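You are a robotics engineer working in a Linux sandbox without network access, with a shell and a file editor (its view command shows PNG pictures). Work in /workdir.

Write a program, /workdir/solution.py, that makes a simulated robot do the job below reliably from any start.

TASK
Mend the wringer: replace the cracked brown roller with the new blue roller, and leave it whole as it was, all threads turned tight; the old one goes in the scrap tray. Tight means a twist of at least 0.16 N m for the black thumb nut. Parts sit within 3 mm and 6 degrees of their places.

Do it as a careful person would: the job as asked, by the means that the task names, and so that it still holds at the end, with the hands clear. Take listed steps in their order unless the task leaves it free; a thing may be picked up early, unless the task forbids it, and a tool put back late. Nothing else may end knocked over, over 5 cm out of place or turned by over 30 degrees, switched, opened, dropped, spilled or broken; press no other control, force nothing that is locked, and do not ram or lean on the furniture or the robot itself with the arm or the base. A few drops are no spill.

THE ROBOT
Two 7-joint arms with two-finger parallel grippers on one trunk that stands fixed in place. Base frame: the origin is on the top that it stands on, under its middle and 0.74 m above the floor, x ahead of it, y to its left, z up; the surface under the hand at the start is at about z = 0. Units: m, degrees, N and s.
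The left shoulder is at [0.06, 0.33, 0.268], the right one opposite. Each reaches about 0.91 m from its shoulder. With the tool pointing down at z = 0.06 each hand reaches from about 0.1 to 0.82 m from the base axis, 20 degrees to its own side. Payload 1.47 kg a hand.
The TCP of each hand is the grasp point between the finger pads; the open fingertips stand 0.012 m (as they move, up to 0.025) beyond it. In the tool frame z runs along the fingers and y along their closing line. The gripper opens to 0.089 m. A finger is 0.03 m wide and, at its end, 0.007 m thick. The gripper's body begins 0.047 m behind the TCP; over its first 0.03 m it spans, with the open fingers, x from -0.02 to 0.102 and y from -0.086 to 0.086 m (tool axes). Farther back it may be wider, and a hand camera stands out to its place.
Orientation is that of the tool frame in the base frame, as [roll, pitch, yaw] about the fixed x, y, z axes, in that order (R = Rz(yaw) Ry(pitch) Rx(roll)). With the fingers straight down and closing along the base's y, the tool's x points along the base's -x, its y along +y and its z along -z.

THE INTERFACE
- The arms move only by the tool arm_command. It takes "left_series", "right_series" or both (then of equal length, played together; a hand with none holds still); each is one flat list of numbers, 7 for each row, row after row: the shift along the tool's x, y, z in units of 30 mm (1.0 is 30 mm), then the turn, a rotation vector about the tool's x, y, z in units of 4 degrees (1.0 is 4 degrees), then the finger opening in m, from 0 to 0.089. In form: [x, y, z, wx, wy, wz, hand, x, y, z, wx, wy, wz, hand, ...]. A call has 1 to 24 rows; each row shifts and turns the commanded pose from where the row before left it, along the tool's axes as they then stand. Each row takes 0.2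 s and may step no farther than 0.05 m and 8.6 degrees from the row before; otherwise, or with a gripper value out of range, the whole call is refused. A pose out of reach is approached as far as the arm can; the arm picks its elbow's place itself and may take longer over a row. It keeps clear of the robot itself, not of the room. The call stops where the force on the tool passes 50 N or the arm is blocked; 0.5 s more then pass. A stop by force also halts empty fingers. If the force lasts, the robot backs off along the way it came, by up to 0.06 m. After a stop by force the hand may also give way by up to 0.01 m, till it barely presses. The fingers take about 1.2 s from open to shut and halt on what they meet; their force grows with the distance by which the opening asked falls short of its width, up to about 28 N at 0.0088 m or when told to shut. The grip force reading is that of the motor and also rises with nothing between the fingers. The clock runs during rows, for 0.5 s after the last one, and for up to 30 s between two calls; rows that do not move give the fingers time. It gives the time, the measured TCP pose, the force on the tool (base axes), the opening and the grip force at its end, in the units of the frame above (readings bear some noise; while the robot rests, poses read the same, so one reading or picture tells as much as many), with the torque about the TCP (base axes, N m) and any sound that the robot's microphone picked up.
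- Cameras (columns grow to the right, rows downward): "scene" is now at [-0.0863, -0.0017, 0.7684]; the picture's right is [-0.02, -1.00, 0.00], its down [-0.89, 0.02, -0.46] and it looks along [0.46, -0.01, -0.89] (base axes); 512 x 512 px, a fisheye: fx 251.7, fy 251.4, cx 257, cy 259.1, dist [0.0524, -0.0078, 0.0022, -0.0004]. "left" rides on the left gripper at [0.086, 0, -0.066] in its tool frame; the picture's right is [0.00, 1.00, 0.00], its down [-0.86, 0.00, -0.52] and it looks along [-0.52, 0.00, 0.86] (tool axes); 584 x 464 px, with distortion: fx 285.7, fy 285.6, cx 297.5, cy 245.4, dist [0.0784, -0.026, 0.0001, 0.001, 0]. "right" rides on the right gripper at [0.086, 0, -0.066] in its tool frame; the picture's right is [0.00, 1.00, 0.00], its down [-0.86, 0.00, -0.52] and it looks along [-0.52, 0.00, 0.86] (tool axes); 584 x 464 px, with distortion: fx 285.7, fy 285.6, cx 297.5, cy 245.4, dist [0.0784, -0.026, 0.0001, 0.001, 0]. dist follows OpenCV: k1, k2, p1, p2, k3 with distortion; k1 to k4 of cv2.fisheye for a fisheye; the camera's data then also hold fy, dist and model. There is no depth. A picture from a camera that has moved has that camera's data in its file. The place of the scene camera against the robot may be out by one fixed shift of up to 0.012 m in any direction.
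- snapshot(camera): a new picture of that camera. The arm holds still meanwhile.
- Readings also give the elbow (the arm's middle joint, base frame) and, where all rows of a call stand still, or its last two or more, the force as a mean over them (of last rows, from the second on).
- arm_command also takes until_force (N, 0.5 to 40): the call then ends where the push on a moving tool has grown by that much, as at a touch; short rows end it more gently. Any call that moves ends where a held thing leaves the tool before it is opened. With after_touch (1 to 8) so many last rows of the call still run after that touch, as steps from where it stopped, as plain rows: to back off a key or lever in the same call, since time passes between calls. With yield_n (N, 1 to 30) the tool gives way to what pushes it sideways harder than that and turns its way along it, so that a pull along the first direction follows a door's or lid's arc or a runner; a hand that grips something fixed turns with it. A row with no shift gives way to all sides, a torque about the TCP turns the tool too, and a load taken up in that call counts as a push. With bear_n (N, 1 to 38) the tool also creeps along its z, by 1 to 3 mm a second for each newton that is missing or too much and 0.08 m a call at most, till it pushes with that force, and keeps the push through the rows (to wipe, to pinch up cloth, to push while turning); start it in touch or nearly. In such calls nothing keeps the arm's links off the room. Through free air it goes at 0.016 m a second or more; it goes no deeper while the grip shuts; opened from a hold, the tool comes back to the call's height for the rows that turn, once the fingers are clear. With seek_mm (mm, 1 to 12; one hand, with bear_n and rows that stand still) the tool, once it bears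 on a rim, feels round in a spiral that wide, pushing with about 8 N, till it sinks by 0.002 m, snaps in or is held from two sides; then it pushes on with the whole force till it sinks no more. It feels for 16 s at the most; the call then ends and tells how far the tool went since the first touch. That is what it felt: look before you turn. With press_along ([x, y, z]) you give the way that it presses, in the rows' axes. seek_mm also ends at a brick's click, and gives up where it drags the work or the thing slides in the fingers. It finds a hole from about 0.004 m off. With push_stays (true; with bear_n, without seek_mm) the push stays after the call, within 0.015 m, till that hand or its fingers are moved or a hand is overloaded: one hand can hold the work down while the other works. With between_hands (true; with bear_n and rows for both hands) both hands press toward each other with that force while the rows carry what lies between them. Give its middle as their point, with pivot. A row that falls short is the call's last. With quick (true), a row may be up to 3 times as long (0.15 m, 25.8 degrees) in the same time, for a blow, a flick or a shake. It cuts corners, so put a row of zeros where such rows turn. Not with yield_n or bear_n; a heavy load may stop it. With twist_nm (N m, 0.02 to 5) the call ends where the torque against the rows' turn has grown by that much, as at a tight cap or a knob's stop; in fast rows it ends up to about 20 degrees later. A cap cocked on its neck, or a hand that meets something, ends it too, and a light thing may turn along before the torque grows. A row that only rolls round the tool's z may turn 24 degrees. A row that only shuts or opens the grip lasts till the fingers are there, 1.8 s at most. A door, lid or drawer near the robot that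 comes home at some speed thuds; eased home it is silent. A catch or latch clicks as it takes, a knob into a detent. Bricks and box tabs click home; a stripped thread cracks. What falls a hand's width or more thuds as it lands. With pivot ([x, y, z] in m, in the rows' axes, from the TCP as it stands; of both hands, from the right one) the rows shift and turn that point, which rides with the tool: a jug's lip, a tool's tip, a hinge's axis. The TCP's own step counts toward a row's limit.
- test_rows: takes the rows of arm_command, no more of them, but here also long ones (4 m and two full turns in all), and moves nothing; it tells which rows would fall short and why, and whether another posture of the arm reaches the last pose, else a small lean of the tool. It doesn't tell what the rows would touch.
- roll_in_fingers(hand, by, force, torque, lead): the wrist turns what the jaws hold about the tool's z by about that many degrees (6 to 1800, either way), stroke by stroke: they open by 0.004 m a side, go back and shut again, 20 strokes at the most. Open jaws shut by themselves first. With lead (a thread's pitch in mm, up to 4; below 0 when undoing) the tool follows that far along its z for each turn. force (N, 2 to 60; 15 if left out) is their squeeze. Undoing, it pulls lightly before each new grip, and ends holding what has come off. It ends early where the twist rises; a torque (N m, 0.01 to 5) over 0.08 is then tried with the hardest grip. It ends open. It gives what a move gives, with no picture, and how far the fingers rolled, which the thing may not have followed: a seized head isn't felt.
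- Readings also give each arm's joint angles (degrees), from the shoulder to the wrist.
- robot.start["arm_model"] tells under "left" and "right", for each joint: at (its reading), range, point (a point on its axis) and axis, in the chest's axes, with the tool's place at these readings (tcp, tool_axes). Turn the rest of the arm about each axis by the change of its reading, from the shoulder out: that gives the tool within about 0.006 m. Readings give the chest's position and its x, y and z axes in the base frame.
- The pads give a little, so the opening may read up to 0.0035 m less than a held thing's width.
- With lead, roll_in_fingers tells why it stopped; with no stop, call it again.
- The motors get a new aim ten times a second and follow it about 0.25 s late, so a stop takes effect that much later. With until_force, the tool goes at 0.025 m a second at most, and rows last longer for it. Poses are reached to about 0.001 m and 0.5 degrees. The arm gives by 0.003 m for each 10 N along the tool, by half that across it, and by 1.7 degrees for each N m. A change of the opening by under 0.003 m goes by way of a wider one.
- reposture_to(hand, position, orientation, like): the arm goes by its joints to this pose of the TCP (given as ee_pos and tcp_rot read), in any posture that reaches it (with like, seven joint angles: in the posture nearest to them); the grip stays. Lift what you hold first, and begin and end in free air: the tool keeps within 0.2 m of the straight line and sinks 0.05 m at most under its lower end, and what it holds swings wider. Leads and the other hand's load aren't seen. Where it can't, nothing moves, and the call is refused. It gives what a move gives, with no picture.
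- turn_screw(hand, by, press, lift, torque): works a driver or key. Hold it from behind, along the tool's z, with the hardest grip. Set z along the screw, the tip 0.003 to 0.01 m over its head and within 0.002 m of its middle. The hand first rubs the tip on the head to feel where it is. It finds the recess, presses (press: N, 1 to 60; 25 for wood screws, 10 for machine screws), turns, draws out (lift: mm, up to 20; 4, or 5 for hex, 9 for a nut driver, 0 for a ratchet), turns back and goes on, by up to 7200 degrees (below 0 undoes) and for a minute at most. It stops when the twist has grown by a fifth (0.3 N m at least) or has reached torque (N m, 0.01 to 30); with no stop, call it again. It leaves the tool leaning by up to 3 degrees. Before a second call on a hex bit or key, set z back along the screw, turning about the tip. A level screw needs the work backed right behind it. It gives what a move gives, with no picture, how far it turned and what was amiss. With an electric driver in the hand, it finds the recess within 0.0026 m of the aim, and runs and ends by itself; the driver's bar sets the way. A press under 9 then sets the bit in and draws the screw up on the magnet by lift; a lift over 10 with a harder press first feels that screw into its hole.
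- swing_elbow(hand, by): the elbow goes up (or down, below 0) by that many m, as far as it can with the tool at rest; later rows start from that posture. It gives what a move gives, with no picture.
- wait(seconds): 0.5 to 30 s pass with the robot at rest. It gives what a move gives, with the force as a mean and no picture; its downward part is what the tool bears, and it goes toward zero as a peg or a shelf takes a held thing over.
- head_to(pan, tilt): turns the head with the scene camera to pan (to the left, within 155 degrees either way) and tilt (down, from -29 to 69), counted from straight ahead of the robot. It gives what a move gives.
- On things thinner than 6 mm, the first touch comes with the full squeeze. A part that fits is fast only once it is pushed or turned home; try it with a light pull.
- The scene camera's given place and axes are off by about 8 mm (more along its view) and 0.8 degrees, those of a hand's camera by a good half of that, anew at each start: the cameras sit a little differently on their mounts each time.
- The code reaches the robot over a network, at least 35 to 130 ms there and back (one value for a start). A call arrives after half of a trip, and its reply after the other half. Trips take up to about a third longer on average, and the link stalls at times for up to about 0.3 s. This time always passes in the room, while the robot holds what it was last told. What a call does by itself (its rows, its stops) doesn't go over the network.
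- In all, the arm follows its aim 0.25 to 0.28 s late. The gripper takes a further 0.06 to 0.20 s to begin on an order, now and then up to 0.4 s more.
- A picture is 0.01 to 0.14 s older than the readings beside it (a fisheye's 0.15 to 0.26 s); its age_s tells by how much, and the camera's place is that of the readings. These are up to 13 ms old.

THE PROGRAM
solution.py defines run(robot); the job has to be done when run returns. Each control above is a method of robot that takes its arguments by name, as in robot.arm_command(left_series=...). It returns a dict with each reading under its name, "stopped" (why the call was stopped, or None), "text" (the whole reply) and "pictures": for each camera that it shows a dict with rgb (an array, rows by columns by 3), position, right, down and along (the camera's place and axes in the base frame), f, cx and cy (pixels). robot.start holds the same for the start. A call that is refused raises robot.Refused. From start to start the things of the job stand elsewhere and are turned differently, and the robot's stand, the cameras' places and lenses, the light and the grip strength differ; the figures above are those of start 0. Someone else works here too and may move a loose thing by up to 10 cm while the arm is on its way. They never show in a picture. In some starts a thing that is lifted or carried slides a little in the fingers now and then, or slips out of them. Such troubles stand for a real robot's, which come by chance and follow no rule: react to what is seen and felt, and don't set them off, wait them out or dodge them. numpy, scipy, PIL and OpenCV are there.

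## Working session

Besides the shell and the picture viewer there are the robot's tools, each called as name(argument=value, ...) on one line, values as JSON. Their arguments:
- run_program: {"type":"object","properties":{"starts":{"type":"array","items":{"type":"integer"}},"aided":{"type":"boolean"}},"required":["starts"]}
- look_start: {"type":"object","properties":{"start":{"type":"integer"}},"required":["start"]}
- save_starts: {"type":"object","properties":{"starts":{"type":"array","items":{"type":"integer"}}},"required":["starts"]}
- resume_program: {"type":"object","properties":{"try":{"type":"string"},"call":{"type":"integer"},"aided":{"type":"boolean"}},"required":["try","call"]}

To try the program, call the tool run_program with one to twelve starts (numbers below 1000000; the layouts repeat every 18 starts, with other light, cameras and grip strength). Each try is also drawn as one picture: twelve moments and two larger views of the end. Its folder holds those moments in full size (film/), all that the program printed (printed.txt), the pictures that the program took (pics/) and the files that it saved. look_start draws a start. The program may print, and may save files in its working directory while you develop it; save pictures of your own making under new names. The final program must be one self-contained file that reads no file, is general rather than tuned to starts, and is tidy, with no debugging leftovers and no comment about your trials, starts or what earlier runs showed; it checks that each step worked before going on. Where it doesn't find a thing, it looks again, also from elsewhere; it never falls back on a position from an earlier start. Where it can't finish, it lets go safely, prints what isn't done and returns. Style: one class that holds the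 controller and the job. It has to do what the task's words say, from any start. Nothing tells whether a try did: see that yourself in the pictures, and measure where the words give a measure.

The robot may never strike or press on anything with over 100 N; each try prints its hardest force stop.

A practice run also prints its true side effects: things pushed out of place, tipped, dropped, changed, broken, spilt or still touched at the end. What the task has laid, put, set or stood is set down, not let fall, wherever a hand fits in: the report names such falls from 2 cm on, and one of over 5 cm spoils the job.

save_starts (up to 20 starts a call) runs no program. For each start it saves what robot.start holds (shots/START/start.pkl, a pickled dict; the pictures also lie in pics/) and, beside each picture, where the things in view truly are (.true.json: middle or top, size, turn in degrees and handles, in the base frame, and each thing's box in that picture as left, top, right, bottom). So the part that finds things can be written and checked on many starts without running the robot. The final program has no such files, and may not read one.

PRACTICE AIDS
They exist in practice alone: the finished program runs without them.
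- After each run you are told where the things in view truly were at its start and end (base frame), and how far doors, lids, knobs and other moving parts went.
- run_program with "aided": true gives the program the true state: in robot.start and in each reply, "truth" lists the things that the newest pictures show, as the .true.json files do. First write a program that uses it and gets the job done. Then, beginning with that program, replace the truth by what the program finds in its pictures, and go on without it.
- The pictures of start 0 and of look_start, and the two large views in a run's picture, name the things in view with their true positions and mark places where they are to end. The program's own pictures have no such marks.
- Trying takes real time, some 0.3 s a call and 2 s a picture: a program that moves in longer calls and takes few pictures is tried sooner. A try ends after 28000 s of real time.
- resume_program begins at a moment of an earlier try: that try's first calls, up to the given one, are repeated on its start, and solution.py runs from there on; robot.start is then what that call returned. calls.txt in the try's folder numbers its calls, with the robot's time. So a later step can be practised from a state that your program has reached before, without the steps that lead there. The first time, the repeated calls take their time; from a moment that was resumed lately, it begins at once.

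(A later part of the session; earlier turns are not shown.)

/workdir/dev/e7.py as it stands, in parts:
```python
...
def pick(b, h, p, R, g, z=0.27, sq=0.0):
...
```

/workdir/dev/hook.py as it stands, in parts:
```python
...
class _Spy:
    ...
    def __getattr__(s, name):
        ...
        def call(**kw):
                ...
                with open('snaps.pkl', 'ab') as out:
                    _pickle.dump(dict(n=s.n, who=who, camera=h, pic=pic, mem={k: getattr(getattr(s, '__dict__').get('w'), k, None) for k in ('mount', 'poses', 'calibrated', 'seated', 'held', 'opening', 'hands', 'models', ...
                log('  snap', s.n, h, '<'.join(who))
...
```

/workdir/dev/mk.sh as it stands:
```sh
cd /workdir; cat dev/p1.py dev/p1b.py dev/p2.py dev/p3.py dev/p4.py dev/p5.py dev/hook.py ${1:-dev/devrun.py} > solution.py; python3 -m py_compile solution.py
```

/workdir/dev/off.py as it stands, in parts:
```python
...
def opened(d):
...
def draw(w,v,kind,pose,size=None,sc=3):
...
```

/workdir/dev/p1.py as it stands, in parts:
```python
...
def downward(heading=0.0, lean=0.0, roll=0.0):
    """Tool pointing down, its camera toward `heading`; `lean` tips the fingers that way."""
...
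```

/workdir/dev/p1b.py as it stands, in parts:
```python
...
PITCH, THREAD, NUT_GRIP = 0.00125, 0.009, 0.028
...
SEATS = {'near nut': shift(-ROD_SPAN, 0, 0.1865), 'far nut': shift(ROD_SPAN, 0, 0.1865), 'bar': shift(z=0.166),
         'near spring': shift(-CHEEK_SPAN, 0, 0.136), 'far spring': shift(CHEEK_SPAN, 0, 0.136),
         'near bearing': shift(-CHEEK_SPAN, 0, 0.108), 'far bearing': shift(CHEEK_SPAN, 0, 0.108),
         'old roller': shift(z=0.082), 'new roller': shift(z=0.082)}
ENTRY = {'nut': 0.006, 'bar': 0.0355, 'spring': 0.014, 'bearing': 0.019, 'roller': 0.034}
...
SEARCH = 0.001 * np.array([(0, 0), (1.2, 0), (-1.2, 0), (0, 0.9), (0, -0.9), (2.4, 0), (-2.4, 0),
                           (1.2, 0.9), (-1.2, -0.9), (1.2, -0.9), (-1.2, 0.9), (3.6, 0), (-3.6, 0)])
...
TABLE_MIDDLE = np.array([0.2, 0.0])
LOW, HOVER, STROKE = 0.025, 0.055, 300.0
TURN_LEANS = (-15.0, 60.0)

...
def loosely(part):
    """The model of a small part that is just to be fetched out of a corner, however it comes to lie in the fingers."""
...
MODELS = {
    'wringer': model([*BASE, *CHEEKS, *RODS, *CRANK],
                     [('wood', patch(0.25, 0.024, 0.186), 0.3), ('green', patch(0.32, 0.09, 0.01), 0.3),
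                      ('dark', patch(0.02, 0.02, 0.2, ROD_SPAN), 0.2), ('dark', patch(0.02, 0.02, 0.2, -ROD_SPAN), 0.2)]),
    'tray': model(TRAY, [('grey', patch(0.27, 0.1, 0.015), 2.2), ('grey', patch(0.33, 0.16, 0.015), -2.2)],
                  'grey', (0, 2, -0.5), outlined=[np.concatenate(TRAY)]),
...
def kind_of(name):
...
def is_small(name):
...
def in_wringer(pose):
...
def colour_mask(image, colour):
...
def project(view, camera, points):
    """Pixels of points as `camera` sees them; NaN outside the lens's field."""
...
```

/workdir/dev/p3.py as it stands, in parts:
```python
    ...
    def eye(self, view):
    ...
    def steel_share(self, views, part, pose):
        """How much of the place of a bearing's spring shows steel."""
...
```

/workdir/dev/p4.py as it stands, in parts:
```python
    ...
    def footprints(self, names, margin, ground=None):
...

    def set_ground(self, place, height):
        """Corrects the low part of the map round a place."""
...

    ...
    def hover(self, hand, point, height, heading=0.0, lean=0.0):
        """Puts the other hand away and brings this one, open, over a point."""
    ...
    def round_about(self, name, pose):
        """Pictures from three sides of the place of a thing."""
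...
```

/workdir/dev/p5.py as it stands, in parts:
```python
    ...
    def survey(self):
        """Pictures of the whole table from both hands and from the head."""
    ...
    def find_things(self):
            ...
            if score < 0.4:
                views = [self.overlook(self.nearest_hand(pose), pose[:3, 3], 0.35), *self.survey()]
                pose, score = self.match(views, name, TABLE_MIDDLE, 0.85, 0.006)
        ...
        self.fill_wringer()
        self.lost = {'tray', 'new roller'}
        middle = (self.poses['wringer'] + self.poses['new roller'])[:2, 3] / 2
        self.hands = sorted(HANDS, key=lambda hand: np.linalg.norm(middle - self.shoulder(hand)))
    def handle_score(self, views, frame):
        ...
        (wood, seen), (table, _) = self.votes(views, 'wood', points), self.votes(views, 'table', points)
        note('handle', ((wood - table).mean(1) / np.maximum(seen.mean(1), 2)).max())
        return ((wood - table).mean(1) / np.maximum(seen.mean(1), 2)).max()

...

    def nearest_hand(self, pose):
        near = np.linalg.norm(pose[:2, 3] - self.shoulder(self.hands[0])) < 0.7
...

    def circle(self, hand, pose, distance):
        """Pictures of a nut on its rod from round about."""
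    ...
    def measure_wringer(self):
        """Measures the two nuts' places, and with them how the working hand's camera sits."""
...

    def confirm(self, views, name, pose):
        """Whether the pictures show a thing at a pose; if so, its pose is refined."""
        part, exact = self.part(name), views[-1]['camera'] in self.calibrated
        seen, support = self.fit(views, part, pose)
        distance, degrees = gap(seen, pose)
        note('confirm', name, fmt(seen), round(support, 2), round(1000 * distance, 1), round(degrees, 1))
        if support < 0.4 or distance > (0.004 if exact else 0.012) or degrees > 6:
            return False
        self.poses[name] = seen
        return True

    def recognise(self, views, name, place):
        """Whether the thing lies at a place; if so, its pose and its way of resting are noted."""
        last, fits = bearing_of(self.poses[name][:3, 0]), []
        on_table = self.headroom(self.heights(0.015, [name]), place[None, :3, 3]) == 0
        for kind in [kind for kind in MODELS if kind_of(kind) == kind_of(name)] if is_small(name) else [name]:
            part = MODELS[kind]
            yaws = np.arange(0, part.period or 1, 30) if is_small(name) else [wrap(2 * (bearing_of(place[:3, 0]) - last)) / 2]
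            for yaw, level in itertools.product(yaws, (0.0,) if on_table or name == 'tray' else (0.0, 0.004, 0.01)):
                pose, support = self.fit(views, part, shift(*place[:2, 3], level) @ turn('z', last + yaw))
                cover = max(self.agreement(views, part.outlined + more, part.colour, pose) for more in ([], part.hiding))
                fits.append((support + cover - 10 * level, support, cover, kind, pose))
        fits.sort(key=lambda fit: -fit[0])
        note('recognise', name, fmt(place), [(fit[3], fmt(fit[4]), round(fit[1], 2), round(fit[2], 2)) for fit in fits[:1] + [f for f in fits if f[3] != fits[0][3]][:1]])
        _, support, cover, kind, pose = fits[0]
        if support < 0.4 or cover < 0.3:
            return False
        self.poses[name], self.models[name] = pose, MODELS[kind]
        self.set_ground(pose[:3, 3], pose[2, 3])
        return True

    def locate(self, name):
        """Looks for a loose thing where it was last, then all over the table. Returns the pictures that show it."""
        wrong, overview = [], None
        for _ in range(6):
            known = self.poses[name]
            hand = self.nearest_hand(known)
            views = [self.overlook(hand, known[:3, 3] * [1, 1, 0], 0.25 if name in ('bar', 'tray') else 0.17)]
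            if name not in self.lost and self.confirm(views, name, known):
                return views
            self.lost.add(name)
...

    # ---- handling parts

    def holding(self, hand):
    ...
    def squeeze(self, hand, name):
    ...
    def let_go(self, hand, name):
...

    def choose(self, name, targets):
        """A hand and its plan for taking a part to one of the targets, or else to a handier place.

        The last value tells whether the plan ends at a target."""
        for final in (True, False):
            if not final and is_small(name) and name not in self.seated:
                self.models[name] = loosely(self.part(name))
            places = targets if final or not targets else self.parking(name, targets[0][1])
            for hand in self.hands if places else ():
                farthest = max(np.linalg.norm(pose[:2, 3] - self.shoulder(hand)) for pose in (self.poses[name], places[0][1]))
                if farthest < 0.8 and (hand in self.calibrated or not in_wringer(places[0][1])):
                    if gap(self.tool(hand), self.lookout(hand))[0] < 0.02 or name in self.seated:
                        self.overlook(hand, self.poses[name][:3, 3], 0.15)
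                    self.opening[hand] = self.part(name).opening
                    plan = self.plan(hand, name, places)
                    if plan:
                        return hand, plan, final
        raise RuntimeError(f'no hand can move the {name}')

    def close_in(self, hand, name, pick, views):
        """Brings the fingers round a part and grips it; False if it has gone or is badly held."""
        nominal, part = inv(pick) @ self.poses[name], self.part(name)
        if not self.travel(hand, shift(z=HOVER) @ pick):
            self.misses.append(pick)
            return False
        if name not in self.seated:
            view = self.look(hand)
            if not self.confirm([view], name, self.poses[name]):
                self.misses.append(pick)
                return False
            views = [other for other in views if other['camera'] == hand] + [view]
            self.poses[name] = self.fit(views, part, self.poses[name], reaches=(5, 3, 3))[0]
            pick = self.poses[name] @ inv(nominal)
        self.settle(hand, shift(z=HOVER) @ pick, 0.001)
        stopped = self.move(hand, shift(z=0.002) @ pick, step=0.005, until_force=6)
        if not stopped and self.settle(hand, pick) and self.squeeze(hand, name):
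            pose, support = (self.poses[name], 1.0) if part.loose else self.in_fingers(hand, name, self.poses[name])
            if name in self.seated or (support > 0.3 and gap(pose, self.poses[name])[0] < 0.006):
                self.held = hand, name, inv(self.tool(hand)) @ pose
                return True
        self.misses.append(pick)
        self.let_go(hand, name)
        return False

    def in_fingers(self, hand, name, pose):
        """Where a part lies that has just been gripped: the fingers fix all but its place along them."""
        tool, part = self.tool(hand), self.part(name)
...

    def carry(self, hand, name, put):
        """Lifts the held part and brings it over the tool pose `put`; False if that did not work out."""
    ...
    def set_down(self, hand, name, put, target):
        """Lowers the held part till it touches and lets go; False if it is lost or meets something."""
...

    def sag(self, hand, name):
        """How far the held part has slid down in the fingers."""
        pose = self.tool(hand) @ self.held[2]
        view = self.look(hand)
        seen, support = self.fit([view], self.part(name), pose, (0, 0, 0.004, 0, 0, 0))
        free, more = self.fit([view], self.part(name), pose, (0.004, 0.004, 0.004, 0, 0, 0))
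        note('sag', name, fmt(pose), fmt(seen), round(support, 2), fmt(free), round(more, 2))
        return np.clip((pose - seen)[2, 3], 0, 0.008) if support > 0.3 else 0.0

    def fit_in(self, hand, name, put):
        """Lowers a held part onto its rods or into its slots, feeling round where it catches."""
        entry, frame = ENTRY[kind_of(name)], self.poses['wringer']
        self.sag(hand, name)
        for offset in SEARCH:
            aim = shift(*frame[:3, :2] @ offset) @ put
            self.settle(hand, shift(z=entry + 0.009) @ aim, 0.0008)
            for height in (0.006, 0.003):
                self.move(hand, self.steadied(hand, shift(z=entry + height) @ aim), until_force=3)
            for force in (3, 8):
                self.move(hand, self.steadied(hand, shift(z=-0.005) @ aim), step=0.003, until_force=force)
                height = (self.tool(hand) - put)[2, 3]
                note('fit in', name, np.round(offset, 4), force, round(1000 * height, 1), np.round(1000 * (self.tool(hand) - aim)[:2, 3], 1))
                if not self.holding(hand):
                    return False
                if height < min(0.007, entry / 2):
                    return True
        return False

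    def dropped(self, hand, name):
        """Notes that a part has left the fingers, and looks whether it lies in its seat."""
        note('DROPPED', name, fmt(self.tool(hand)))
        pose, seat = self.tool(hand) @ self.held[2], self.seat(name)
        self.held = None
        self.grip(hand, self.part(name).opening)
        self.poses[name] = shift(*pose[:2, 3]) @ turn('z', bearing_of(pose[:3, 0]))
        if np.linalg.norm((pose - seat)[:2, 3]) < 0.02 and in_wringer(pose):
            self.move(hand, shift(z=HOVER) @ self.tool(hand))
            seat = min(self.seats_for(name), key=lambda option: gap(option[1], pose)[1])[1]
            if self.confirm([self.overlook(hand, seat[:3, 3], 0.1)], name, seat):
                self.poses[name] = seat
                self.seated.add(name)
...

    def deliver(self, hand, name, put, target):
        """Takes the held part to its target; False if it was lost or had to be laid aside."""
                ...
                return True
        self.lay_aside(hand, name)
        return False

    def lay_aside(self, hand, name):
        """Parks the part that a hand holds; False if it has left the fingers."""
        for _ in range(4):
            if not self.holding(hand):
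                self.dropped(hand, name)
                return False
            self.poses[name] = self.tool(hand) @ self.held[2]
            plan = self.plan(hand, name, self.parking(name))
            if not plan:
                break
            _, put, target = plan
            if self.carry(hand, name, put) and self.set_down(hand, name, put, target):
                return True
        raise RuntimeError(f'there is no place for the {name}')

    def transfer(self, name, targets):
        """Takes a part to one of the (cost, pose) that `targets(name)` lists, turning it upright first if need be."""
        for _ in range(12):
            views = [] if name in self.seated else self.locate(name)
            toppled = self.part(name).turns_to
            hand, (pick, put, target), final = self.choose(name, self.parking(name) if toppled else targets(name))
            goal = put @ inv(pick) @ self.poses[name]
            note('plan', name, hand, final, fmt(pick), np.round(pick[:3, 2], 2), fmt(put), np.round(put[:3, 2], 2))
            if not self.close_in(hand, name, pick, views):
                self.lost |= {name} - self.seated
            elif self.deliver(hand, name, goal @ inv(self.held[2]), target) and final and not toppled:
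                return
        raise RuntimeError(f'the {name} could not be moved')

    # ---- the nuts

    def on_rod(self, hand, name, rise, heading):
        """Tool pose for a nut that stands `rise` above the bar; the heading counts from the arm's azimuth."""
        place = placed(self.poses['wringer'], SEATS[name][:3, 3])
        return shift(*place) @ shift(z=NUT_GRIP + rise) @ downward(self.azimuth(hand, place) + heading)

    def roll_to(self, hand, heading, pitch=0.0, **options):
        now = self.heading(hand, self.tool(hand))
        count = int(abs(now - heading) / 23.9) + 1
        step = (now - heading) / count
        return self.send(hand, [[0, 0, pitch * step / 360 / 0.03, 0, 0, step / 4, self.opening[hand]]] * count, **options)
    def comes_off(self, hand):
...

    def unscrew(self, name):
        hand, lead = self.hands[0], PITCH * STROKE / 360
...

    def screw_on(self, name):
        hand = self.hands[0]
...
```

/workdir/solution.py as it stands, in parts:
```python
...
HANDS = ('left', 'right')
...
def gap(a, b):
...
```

```bash
cd /workdir && python3 - <<'E'
s=open('dev/p5.py').read()
def between(a,b,new):
    global s
    i=s.index(a); j=s.index(b,i) if b else len(s); s=s[:i]+new+s[j:]
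def sub(a,b):
    global s
    assert s.count(a)==1,(a,s.count(a)); s=s.replace(a,b)
sub("views = [self.overlook(self.nearest_hand(pose), pose[:3, 3], 0.35), *self.survey()]","views = [self.overlook(pose, 0.35), *self.survey()]")
sub("        self.lost = {'tray', 'new roller'}\n","")
sub("        note('handle', ((wood - table).mean(1) / np.maximum(seen.mean(1), 2)).max())\n","")
between("    def nearest_hand","    def circle","")
between("    def confirm","    # ---- handling parts",'''    def confirm(self, views, name, pose):
        """Whether the pictures show a thing at a pose."""
        seen, support = self.fit(views, self.part(name), pose)
        distance, degrees = gap(seen, pose)
        note('confirm', name, fmt(seen), round(support, 2), round(1000 * distance, 1), round(degrees, 1))
        return support > 0.4 and distance < (0.006 if views[0]['camera'] in self.calibrated else 0.014) and degrees < 7

    def recognise(self, views, name, place):
        """Whether the thing lies at a place; if so, its pose and its way of resting are noted."""
        last, fits = bearing_of(self.poses[name][:3, 0]), []
        on_table = self.headroom(self.heights(0.015, [name]), place[None, :3, 3]) == 0
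        for kind in [kind for kind in MODELS if kind_of(kind) == kind_of(name)] if is_small(name) else [name]:
            part = MODELS[kind]
            yaws = np.arange(0, part.period or 1, 30) if is_small(name) else [wrap(2 * (bearing_of(place[:3, 0]) - last)) / 2]
            for yaw, level in itertools.product(yaws, (0.0,) if on_table or name == 'tray' else (0.0, 0.004, 0.01)):
                pose, support = self.fit(views, part, shift(*place[:2, 3], level) @ turn('z', last + yaw))
                cover = max(self.agreement(views, part.outlined + more, part.colour, pose) for more in ([], part.hiding))
                fits.append((support + cover - 5 * level, support, cover, kind, pose))
        score, support, _, kind, pose = max(fits, key=first)
        note('recognise', name, fmt(place), [(fit[3], fmt(fit[4]), round(fit[1], 2), round(fit[2], 2)) for fit in [max(fits, key=first)] + sorted([f for f in fits if f[3] != kind], key=first)[-1:]])
        if support < 0.45 or score < 1.1:
            return False
        self.poses[name], self.models[name] = pose, MODELS[kind]
        self.set_ground(pose[:3, 3], pose[2, 3])
        return True

    def whereabouts(self, name):
        """Yields places where a loose thing may lie: its last one, then others near that, then all over the table."""
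        last, views, tried = self.poses[name], [], []
        yield last
        for centre, reach, count in ((last[:3, 3], 0.2, 2), (TABLE_MIDDLE, 0.85, 4), (last[:3, 3], 0.35, 4)):
            views += self.survey() if reach > 0.5 else [self.overlook(last, 0.25, heading) for heading in (-100, 100, 0)]
            for _ in range(count):
                place, score = self.match(views, name, centre, reach, avoid=tried)
                note('search', name, reach, fmt(place), round(score, 2))
                if score > 0.2:
                    tried.append(place[:3, 3])
                    yield place

    def locate(self, name):
        """Finds a loose thing and measures its pose. Returns the pictures that show it."""
        for place in self.whereabouts(name):
            for reach in (0.11, 0.03):
                views, aim = self.round_about(name, place), place
                place, score = self.match(views, name, aim[:3, 3], reach, 0.002 if is_small(name) else 0.004)
                note('match', name, fmt(place), round(score, 2))
                if score < 0.15 or gap(place, aim)[0] < 0.035:
                    break
            if score >= 0.15 and self.recognise(views, name, place):
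                return views
        raise RuntimeError(f'the {name} is not to be found')

    def check_spring(self, views, name):
        """Looks for a bearing's spring if the pictures show the bearing without it."""
        spring, pose = name.replace('bearing', 'spring'), self.poses[name]
        note('steel', name, round(self.steel_share(views, self.part(name), pose), 2))
        if spring not in self.poses and self.steel_share(views, self.part(name), pose) < 0.25:
            self.poses[spring] = at_height(pose, 0.0)
            self.locate(spring)

''')
between("    def choose","    def carry",'''    def choose(self, name, targets):
        """A hand and its plan for taking a part to one of the targets, or else to a handier place.

        The last value tells whether the plan ends at a target."""
        for final in (True, False):
            if not final and is_small(name) and name not in self.seated:
                self.models[name] = loosely(self.part(name))
            places = targets if final or not targets else self.parking(name, targets[0][1])
            for hand in self.hands if places else ():
                farthest = max(np.linalg.norm(pose[:2, 3] - self.shoulder(hand)) for pose in (self.poses[name], places[0][1]))
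                if farthest < 0.8 and (hand in self.calibrated or not in_wringer(places[0][1])):
                    if np.linalg.norm((self.tool(hand) - self.poses[name])[:2, 3]) > 0.06 or self.tool(hand)[2, 3] > 0.4:
                        self.hover(hand, self.poses[name][:3, 3], 0.12)
                    self.opening[hand] = self.part(name).opening
                    plan = self.plan(hand, name, places)
                    if plan:
                        return hand, plan, final
        raise RuntimeError(f'no hand can move the {name}')

    def close_in(self, hand, name, pick):
        """Brings the fingers round a part and grips it; False if it has gone or is badly held."""
        if self.travel(hand, shift(z=HOVER) @ pick):
            if name not in self.seated and not self.confirm([self.look(hand)], name, self.poses[name]):
                self.misses.append(pick)
                return False
            self.settle(hand, shift(z=HOVER) @ pick, 0.001)
            stopped = self.move(hand, shift(z=0.002) @ pick, step=0.005, until_force=6)
            if not stopped and self.settle(hand, pick) and self.squeeze(hand, name):
                self.held = hand, name, inv(self.tool(hand)) @ self.gripped(hand, name)
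                return True
            note('missed', name, stopped, self.width(hand))
            self.let_go(hand, name)
        self.misses.append(pick)
        return False

    def gripped(self, hand, name):
        """Where a part lies once the fingers have centred and squared it."""
        tool, part, pose = self.tool(hand), self.part(name), self.poses[name]
        across = tool[:3, 1]
        pose = shift(*across * (across @ (tool[:3, 3] - placed(pose, [0, 0, part.z])))) @ pose
        if part.period and not part.loose:
            pose = pose @ turn('z', (bearing_of(across) - bearing_of(pose[:3, 0]) + 45) % 90 - 45)
        return pose

''')
sub("""        self.let_go(hand, name)
        if self.part(name).turns_to or self.part(name).loose:
            self.lost.add(name)
        return True
""","""        self.let_go(hand, name)
        return True
""")
between("    def sag","    def deliver",'''    def sag(self, hand, name):
        """How far the held part has slid down in the fingers."""
        pose = self.tool(hand) @ self.held[2]
        seen, support = self.fit([self.look(hand)], self.part(name), pose, (0, 0, 0.004, 0, 0, 0))
        note('sag', name, fmt(pose), fmt(seen), round(support, 2))
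        return np.clip((pose - seen)[2, 3], -0.006, 0.006) if support > 0.4 else 0.0

    def fit_in(self, hand, name, put):
        """Lowers a held part onto its rods or into its slots, feeling round where it catches."""
        entry, fingers = ENTRY[kind_of(name)], turn('z', bearing_of(put[:3, 1]) - 90)
        if kind_of(name) == 'nut':
            put = shift(z=self.sag(hand, name)) @ put
        for offset in SEARCH:
            aim = shift(*fingers[:3, :2] @ offset) @ put
            self.settle(hand, shift(z=entry + 0.009) @ aim, 0.0008)
            for height in (0.006, 0.003):
                self.move(hand, self.steadied(hand, shift(z=entry + height) @ aim), until_force=3)
            for force in (3, 8):
                self.move(hand, self.steadied(hand, shift(z=-0.007) @ aim), step=0.003, until_force=force)
                height = (self.tool(hand) - put)[2, 3]
                note('fit in', name, np.round(offset, 4), force, round(1000 * height, 1), np.round(1000 * (self.tool(hand) - aim)[:2, 3], 1))
                if height < 0.0015:
                    break
            if not self.holding(hand) or height < min(0.007, entry / 2):
                return self.holding(hand)
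        return False

    def dropped(self, hand, name):
        """Notes that a part has left the fingers, and looks whether it lies in its seat or where else."""
        note('DROPPED', name, fmt(self.tool(hand)))
        pose, seat = self.tool(hand) @ self.held[2], self.seat(name)
        self.held, self.poses[name] = None, pose
        self.grip(hand, self.part(name).opening)
        self.move(hand, shift(z=HOVER) @ self.tool(hand))
        if np.linalg.norm((pose - seat)[:2, 3]) < 0.02 and in_wringer(pose) and kind_of(name) != 'nut':
            seat = min(self.seats_for(name), key=lambda option: gap(option[1], pose)[1])[1]
            if self.confirm(self.round_about(name, seat), name, seat):
                self.poses[name] = seat
                self.seated.add(name)
                return
        below = shift(*pose[:2, 3]) @ turn('z', bearing_of(pose[:3, 0]))
        place, score = self.match([self.overlook(below, 0.25)], name, below[:3, 3], 0.2)
        self.poses[name] = shift(*(place - below)[:3, 3] * (score > 0.3)) @ below

''')
between("    def lay_aside","    # ---- the nuts",'''    def lay_aside(self, hand, name):
        """Parks the part that a hand holds; False if it has left the fingers or lies just anywhere."""
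        for _ in range(4):
            if not self.holding(hand):
                self.dropped(hand, name)
                return False
            self.poses[name] = self.tool(hand) @ self.held[2]
            plan = self.plan(hand, name, self.parking(name))
            if plan and self.carry(hand, name, plan[1]) and self.set_down(hand, name, *plan[1:]):
                return True
            if not plan:
                self.move(hand, shift(z=0.03) @ self.tool(hand), step=0.005, until_force=10)
        self.put_down(hand, name)
        return False

    def put_down(self, hand, name):
        """Lowers the held part straight down till something bears it, and lets go."""
        self.move(hand, at_height(self.tool(hand), 0.015), step=0.004, until_force=3)
        pose = self.tool(hand) @ self.held[2]
        self.poses[name] = shift(*pose[:2, 3]) @ turn('z', bearing_of(pose[:3, 0]))
        self.let_go(hand, name)

    def transfer(self, name, targets):
        """Takes a part to one of the (cost, pose) that `targets(name)` lists, turning it upright first if need be."""
        for _ in range(12):
            if name not in self.seated:
                views = self.locate(name)
                if kind_of(name) == 'bearing':
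                    self.check_spring(views, name)
            toppled = self.part(name).turns_to
            hand, (pick, put, target), final = self.choose(name, self.parking(name) if toppled else targets(name))
            goal = put @ inv(pick) @ self.poses[name]
            note('plan', name, hand, final, fmt(pick), np.round(pick[:3, 2], 2), fmt(put), np.round(put[:3, 2], 2))
            if self.close_in(hand, name, pick) and self.deliver(hand, name, goal @ inv(self.held[2]), target):
                if final and not toppled:
                    return
            elif name in self.seated and in_wringer(target):
                return
        raise RuntimeError(f'the {name} could not be moved')

''')
between("    def screw_on",None,'''    def run_down(self, hand, name):
        """Turns the nut that the hand holds on its rod down the thread; True if it meets the bar."""
        for stroke in range(1, 14):
            rise = max(THREAD - stroke * PITCH * STROKE / 360, 0)
            if self.roll_to(hand, -STROKE / 2, PITCH, twist_nm=0.12):
                return rise < THREAD / 2
            self.grip(hand, 0.042)
            self.roll_to(hand, STROKE / 2)
            self.settle(hand, self.on_rod(hand, name, rise, STROKE / 2), 0.001)
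            if not self.squeeze(hand, name):
                break
        return False

    def tighten(self, hand):
        for _ in range(4):
            self.state = self.robot.roll_in_fingers(hand=hand, by=360, force=30, torque=TWIST, lead=1000 * PITCH)
            note('tight', self.state['stopped'], self.state.get('fingers rolled'))
            if 'rose to the torque' in (self.state['stopped'] or ''):
                return True
        return False

    def screw_on(self, name):
        hand, home = self.hands[0], self.poses['wringer'] @ SEATS[name]
        for _ in range(4):
            self.transfer(name, self.seats_for)
            tight = self.run_down(hand, name) and self.tighten(hand)
            self.let_go(hand, name)
            pose, support = self.fit(self.circle(hand, home, 0.05), MODELS['nut'], home, (0.003, 0.003, 0.006, 0, 0, 0))
            note('nut at', tight, fmt(pose), support)
            self.poses[name] = pose
            if support < 0.5:
                self.seated.discard(name)
                self.poses[name] = at_height(home, 0.0)
            elif tight and gap(pose, home)[0] < 0.0025:
                return
            else:
                self.unscrew(name)
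        raise RuntimeError(f'the {name} does not get tight')

    # ---- the job

    def seats_for(self, name):
        return [(0.0, self.seat(name)), (1.0, self.seat(name) @ turn('z', 180))]

    def in_tray(self, name):
        self.locate('tray')
        return [(0.0, self.poses['tray'] @ shift(z=0.004) @ turn('z', yaw)) for yaw in (0, 180)]

    def park(self, name):
        self.transfer(name, self.parking)

    def scrap(self, name):
        """Sees to it that the roller lies in the tray."""
        for _ in range(4):
            if name not in self.seated:
                if not self.recognise(self.locate('tray'), name, self.poses[name]):
                    self.locate(name)
                ends = placed(inv(self.poses['tray']) @ self.poses[name], [[-0.118, 0, 0], [0.118, 0, 0]])
                note('in tray', np.round(ends, 3).tolist())
                if np.all(np.abs(ends[:, :2]) < [0.14, 0.05]):
                    return
            self.transfer(name, self.in_tray)
        raise RuntimeError(f'the {name} does not stay in the tray')

    def mount_part(self, name):
        """Puts a part in its seat and looks at it there; a bearing that has lost its spring gets it back."""
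        self.transfer(name, self.seats_for)
        views = self.round_about(name, self.poses[name])
        self.confirm(views, name, self.poses[name])
        if kind_of(name) == 'bearing':
            self.check_spring(views, name)
            spring = name.replace('bearing', 'spring')
            if spring in self.poses:
                self.mount_part(spring)

    def withdraw(self):
        if self.held:
            hand, name, _ = self.held
            if name in self.seated or not self.holding(hand):
                self.let_go(hand, name)
            else:
                self.put_down(hand, name)
        for hand in HANDS:
            self.stow(hand)

    def mend(self):
        steps = [('take off', self.unscrew, ('far nut', 'near nut')),
                 ('lift out', self.park, ('bar', 'far bearing', 'near bearing')),
                 ('scrap', self.scrap, ('old roller',)),
                 ('put in', self.mount_part, ('new roller', 'near bearing', 'far bearing', 'bar')),
                 ('screw on', self.screw_on, ('near nut', 'far nut')),
                 ('check', self.scrap, ('old roller',))]
        to_do = [(verb, action, name) for verb, action, names in steps for name in names]
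        try:
            self.find_things()
            self.measure_wringer()
            while to_do:
                _, action, name = to_do[0]
                action(name)
                to_do.pop(0)
        except (RuntimeError, self.robot.Refused) as trouble:
            print(f'Stopped, as {trouble}. Not done:', ', '.join(f'{verb} the {name}' for verb, _, name in to_do))
        self.withdraw()
''')
open('dev/p5.py','w').write(s)
s=open('dev/p1b.py').read()
sub("LOW, HOVER, STROKE = 0.025, 0.055, 300.0\n","LOW, HOVER = 0.025, 0.055\nSTROKE, TWIST = 300.0, 0.25\n")
open('dev/p1b.py','w').write(s)
E
sed -i "s/'models', 'lost', 'misses'/'models', 'misses'/" dev/hook.py; sh dev/mk.sh; python3 -m pyflakes solution.py 2>&1 | head; grep -n "lost" solution.py
```

```text
python3.13: No module named pyflakes
1097:        """Lowers the held part till it touches and lets go; False if it is lost or meets something."""
1159:        """Takes the held part to its target; False if it was lost or had to be laid aside."""
1319:        """Puts a part in its seat and looks at it there; a bearing that has lost its spring gets it back."""
```

```bash
cd /workdir && python3 - <<'E'
s=open('dev/p5.py').read()
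def between(a,b,new):
    global s
    i=s.index(a); j=s.index(b,i) if b else len(s); s=s[:i]+new+s[j:]
def sub(a,b):
    global s
    assert s.count(a)==1,(a,s.count(a)); s=s.replace(a,b)
sub("""        on_table = self.headroom(self.heights(0.015, [name]), place[None, :3, 3]) == 0
""","""        levels = (0.0,) if name == 'tray' or self.on_table(place, 0.015) else (0.0, 0.004, 0.01)
""")
sub("itertools.product(yaws, (0.0,) if on_table or name == 'tray' else (0.0, 0.004, 0.01))","itertools.product(yaws, levels)")
sub("""            if score >= 0.15 and self.recognise(views, name, place):
                return views
""","""            if score >= 0.15 and self.recognise(views, name, place):
                self.check_spring(views, name)
                return views
""")
between("    def check_spring","    # ---- handling parts",'''    def check_spring(self, views, name):
        """Looks for a bearing's spring if the pictures show the bearing without it."""
        spring, pose = name.replace('bearing', 'spring'), self.poses[name]
        if spring not in self.poses:
            note('steel', name, round(self.steel_share(views, self.part(name), pose), 2))
        if spring not in self.poses and self.steel_share(views, self.part(name), pose) < 0.25:
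            self.poses[spring] = at_height(pose, 0.0)
            self.locate(spring)

''')
sub(" and in_wringer(pose) and kind_of(name) != 'nut':"," and in_wringer(pose):")
sub("""        self.poses[name] = shift(*(place - below)[:3, 3] * (score > 0.3)) @ below
""","""        self.poses[name] = shift(*(place - below)[:3, 3] * (score > 0.3)) @ below
        self.locate(name)
""")
sub('''        """Takes the held part to its target; False if it was lost or had to be laid aside."""''','''        """Takes the held part to its target; False if it ends up elsewhere."""''')
sub("""        self.lay_aside(hand, name)
        return False

    def lay_aside""","""        self.lay_aside(hand, name)
        return in_wringer(target) and name in self.seated

    def lay_aside""")
between("    def lay_aside","    def put_down",'''    def lay_aside(self, hand, name):
        """Parks the part that a hand holds, or looks for it if it has left the fingers."""
        for _ in range(4):
            if not self.holding(hand):
                return self.dropped(hand, name)
            self.poses[name] = self.tool(hand) @ self.held[2]
            plan = self.plan(hand, name, self.parking(name))
            if not plan:
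                self.move(hand, shift(z=0.03) @ self.tool(hand), step=0.005, until_force=10)
            elif self.carry(hand, name, plan[1]) and self.set_down(hand, name, *plan[1:]):
                return None
        return self.put_down(hand, name)

''')
between("    def transfer","    # ---- the nuts",'''    def attempt(self, name, targets):
        """Takes a part to one of the (cost, pose) that `targets(name)` lists; False if it has not got there yet.

        A toppled part is only turned up, and one that lies awkwardly is only brought to a handier place."""
        if name not in self.seated:
            self.locate(name)
        toppled = self.part(name).turns_to
        hand, (pick, put, target), final = self.choose(name, self.parking(name) if toppled else targets(name))
        goal = put @ inv(pick) @ self.poses[name]
        note('plan', name, hand, final, fmt(pick), np.round(pick[:3, 2], 2), fmt(put), np.round(put[:3, 2], 2))
        moved = self.close_in(hand, name, pick) and self.deliver(hand, name, goal @ inv(self.held[2]), target)
        return moved and final and not toppled

    def transfer(self, name, targets):
        if not any(self.attempt(name, targets) for _ in range(12)):
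            raise RuntimeError(f'the {name} does not get to its place')

    def park(self, name):
        if not any(self.on_table(self.poses[name]) or self.attempt(name, self.parking) for _ in range(8)):
            raise RuntimeError(f'the {name} does not get out of the wringer')

''')
between("    def unscrew","    def tighten",'''    def grasp_nut(self, hand, name, rise, heading):
        """Takes a new grip on a nut that is on its rod."""
        aim = self.on_rod(hand, name, rise, heading)
        if gap(self.tool(hand), aim)[0] < 0.012:
            self.grip(hand, 0.042)
            self.roll_to(hand, heading)
        else:
            self.opening[hand] = MODELS['nut'].opening
            if not self.travel(hand, shift(z=0.03) @ aim) or self.move(hand, aim, step=0.005, until_force=8):
                raise RuntimeError(f'the fingers do not get round the {name}')
        self.settle(hand, aim, 0.001)
        return self.squeeze(hand, name)

    def unscrew(self, name):
        hand = self.hands[0]
        for stroke in range(20):
            rise = min(stroke * PITCH * STROKE / 360, THREAD)
            if not self.grasp_nut(hand, name, rise, -STROKE / 2):
                raise RuntimeError(f'the {name} is not between the fingers')
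            self.roll_to(hand, STROKE / 2, PITCH)
            if rise > THREAD / 2 and self.comes_off(hand):
                self.held = hand, name, inv(shift(z=NUT_GRIP) @ downward())
                self.seated.discard(name)
                self.lay_aside(hand, name)
                return self.park(name)
        raise RuntimeError(f'the {name} does not come off')

    def run_down(self, hand, name):
        """Turns a nut from the tip of its rod down the thread; True if it meets the bar."""
        for stroke in range(14):
            rise = max(THREAD - stroke * PITCH * STROKE / 360, 0)
            if (stroke or not self.held) and not self.grasp_nut(hand, name, rise, STROKE / 2):
                break
            if self.roll_to(hand, -STROKE / 2, PITCH, twist_nm=0.12):
                return rise < THREAD / 2
        return False

''')
between("    def park(self, name):\n        self.transfer","    def withdraw",'''    def lies_in_tray(self, name):
        if name in self.seated:
            return False
        if not self.recognise(self.locate('tray'), name, self.poses[name]):
            self.locate(name)
        ends = placed(inv(self.poses['tray']) @ self.poses[name], [[-0.118, 0, 0], [0.118, 0, 0]])
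        note('in tray', np.round(ends, 3).tolist())
        return np.all(np.abs(ends[:, :2]) < [0.14, 0.05])

    def scrap(self, name):
        """Sees to it that a roller lies in the tray. One that falls into it is set down anew if a hand can get at it."""
        for _ in range(4):
            if self.lies_in_tray(name):
                return
            try:
                self.transfer(name, self.in_tray)
            except RuntimeError:
                if not self.lies_in_tray(name):
                    raise
        raise RuntimeError(f'the {name} does not stay in the tray')

    def put_in(self, name):
        """Puts a part in its seat and looks at it there; a bearing that has lost its spring gets it back."""
        self.transfer(name, self.seats_for)
        views = self.round_about(name, self.poses[name])
        self.confirm(views, name, self.poses[name])
        self.check_spring(views, name)
        spring = name.replace('bearing', 'spring')
        if spring in self.poses and spring not in self.seated:
            self.put_in(spring)

''')
sub("self.mount_part,","self.put_in,")
sub("""        except (RuntimeError, self.robot.Refused) as trouble:
""","""        except (RuntimeError, ValueError, self.robot.Refused) as trouble:
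            note(__import__('traceback').format_exc())
""")
open('dev/p5.py','w').write(s)
s=open('dev/p4.py').read()
sub("""    def set_ground(""","""    def on_table(self, pose, margin=0.0):
        \"\"\"Whether a place is clear of the wringer and the tray.\"\"\"
        return self.headroom(self.footprints(('wringer', 'tray'), margin), at_height(pose, 0.0)[None, :3, 3]) == 0

    def set_ground(""")
open('dev/p4.py','w').write(s)
E
sh dev/mk.sh
cat > dev/t17.py <<'E'
exec(open('/workdir/dev/off.py').read())
from snaps import sheet
w,view,r=opened('runs/011_start19')
for i,s in enumerate(r.S):
    if s['camera']=='scene' or i<24: continue
    T=[t for t in s['state']['truth'] if 'spring' in t['name'] and t['centre'][2]<0.03]
    if T: print(i+1,s['who'][1:3],T[0]['centre'],T[0]['yaw'],T[0]['tilt'],T[0].get('box'),s['state']['left_ee_pos'])
E
python3 dev/t17.py
```

```text
26 ['overlook', 'locate'] [0.356, 0.372, 0.009] -133.0 90 None [0.2931, 0.1937, 0.1807]
27 ['overlook', 'locate'] [0.356, 0.372, 0.009] -133.0 90 None [0.339, 0.2915, 0.0812]
28 ['overlook', 'locate'] [0.356, 0.372, 0.009] -133.0 90 None [0.339, 0.2904, 0.2795]
29 ['overlook', 'locate'] [0.356, 0.372, 0.009] -133.0 90 None [0.339, 0.2885, 0.3009]
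30 ['overlook', 'choose'] [0.356, 0.372, 0.009] -133.0 90 None [0.2752, 0.5102, 0.4199]
31 ['overlook', 'choose'] [0.356, 0.372, 0.009] -133.0 90 None [0.3357, 0.298, 0.2773]
32 ['close_in', 'transfer'] [0.356, 0.372, 0.009] -133.0 90 None [0.3353, 0.2988, 0.0855]
33 ['overlook', 'locate'] [0.356, 0.372, 0.009] -133.0 90 None [0.3502, 0.0905, 0.1697]
34 ['overlook', 'locate'] [0.356, 0.372, 0.009] -133.0 90 None [0.3541, 0.09, 0.1247]
35 ['overlook', 'locate'] [0.356, 0.372, 0.009] -133.0 90 None [0.3551, 0.0896, 0.0802]
36 ['overlook', 'locate'] [0.356, 0.372, 0.009] -133.0 90 None [0.3538, 0.0903, 0.0802]
37 ['close_in', 'transfer'] [0.356, 0.372, 0.009] -133.0 90 None [0.3602, 0.1049, 0.0863]
38 ['in_fingers', 'close_in'] [0.356, 0.372, 0.009] -133.0 90 None [0.3596, 0.1033, 0.0306]
39 ['overlook', 'locate'] [0.356, 0.372, 0.009] -133.0 90 None [0.1697, -0.1513, 0.1725]
40 ['overlook', 'locate'] [0.356, 0.372, 0.009] -133.0 90 None [0.1642, -0.1508, 0.0786]
41 ['overlook', 'locate'] [0.356, 0.372, 0.009] -133.0 90 None [0.1645, -0.151, 0.0798]
42 ['overlook', 'locate'] [0.356, 0.372, 0.009] -133.0 90 None [0.1643, -0.1509, 0.0799]
43 ['close_in', 'transfer'] [0.356, 0.372, 0.009] -133.0 90 None [0.1746, -0.1508, 0.0855]
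44 ['in_fingers', 'close_in'] [0.356, 0.372, 0.009] -133.0 90 None [0.1751, -0.1497, 0.0303]
```

```bash
cd /workdir && cat > dev/t17.py <<'E'
exec(open('/workdir/dev/off.py').read())
w,view,r=opened('runs/011_start19')
V=[view(i) for i in (26,27,28,29,32)]
w.poses['far spring']=at_height(w.poses['far bearing'],0)
for vs in (V[:1],V[1:4],V):
    av=[];out=[]
    for k in range(3):
        p,s=w.match(vs,'far spring',w.poses['far spring'][:3,3],0.2,0.002,av); av.append(p[:3,3]); out.append((fmt(p)[0][:2],round(float(s),2)))
    print(out)
p=shift(.356,.372)
for vs in (V[1:4],[V[1],V[4]],V):
    print(w.recognise(vs,'far spring',p))
ims=[draw(w,v,'lying spring',w.poses['far spring'],size=100,sc=3) for v in V]
raw=[cv2.getRectSubPix(cv2.resize(v['rgb'],None,fx=3,fy=3,interpolation=cv2.INTER_CUBIC),(300,300),tuple(3*np.nan_to_num(project(v,w.eye(v),placed(w.poses['far spring'],[0,0,.009])),nan=200))) for v in V]
cv2.imwrite('/tmp/m.png',np.vstack([np.hstack(ims),np.hstack(raw)])[...,::-1])
E
python3 dev/t17.py
```

```text
[([350.3, 373.8], 1.02), ([350.3, 481.8], 0.76), ([358.3, 457.8], 0.72)]
[([352.3, 371.8], 0.99), ([412.3, 309.8], 0.63), ([420.3, 285.8], 0.57)]
[([352.3, 371.8], 1.01), ([414.3, 307.8], 0.65), ([354.3, 461.8], 0.6)]
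# recognise far spring ([356.0, 372.0, 0.0], 0.0) [('lying spring', ([357.3, 373.4, 0.0], -41.9), (0.46), (0.38)), ('spring', ([358.2, 371.8, 0.0], 175.6), (0.23), (0.28))]
False
# recognise far spring ([356.0, 372.0, 0.0], 0.0) [('lying spring', ([358.7, 376.5, 0.0], -31.8), (0.28), (0.36)), ('spring', ([365.6, 376.7, 0.0], 175.6), (0.17), (0.27))]
False
# recognise far spring ([356.0, 372.0, 0.0], 0.0) [('lying spring', ([357.2, 373.2, 0.0], -41.9), (0.38), (0.41)), ('spring', ([360.8, 372.3, 0.0], 175.6), (0.2), (0.25))]
False
```

View /tmp/m.png

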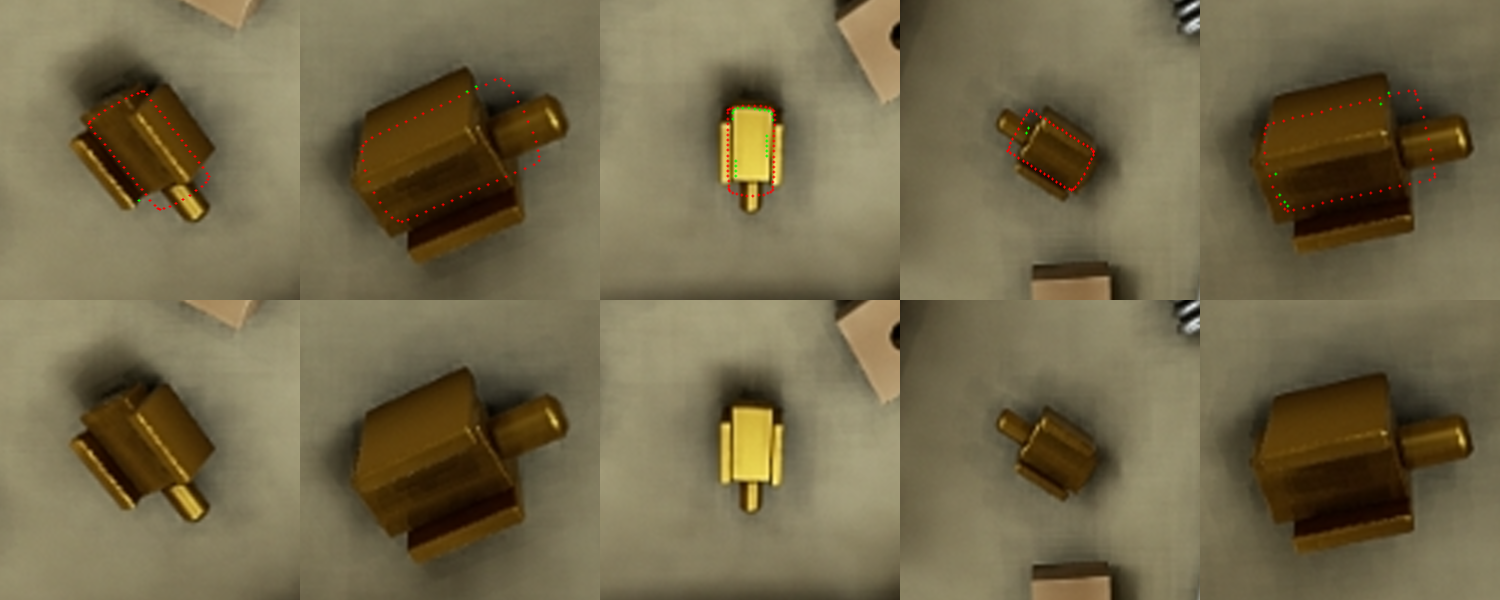

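```bash
cd /workdir && cat > dev/t17.py <<'E'
exec(open('/workdir/dev/off.py').read())
w,view,r=opened('runs/011_start19')
V=[view(i) for i in (26,27,28,29,32)]
pose=shift(.3565,.3725)@turn('z',-43)
ims=[draw(w,v,'lying spring',pose,size=75,sc=4) for v in V]
def crop(im,v): return cv2.getRectSubPix(cv2.resize(im,None,fx=4,fy=4,interpolation=cv2.INTER_CUBIC),(300,300),tuple(4*np.nan_to_num(project(v,w.eye(v),placed(pose,[0,0,.009])),nan=200)))
raw=[crop(v['rgb'],v) for v in V]
m=[crop(np.uint8(np.dstack([colour_mask(v['tones'],'grey'),colour_mask(v['tones'],'steel'),colour_mask(v['tones'],'table')]))*255,v) for v in V]
b=[crop(np.uint8(np.clip(np.dstack([v['tones'][...,1]]*3)*500+100,0,255)),v) for v in V]
cv2.imwrite('/tmp/m.png',np.vstack([np.hstack(x) for x in (ims,raw,m,b)])[...,::-1])
E
python3 dev/t17.py
```

```text
(no output)
```

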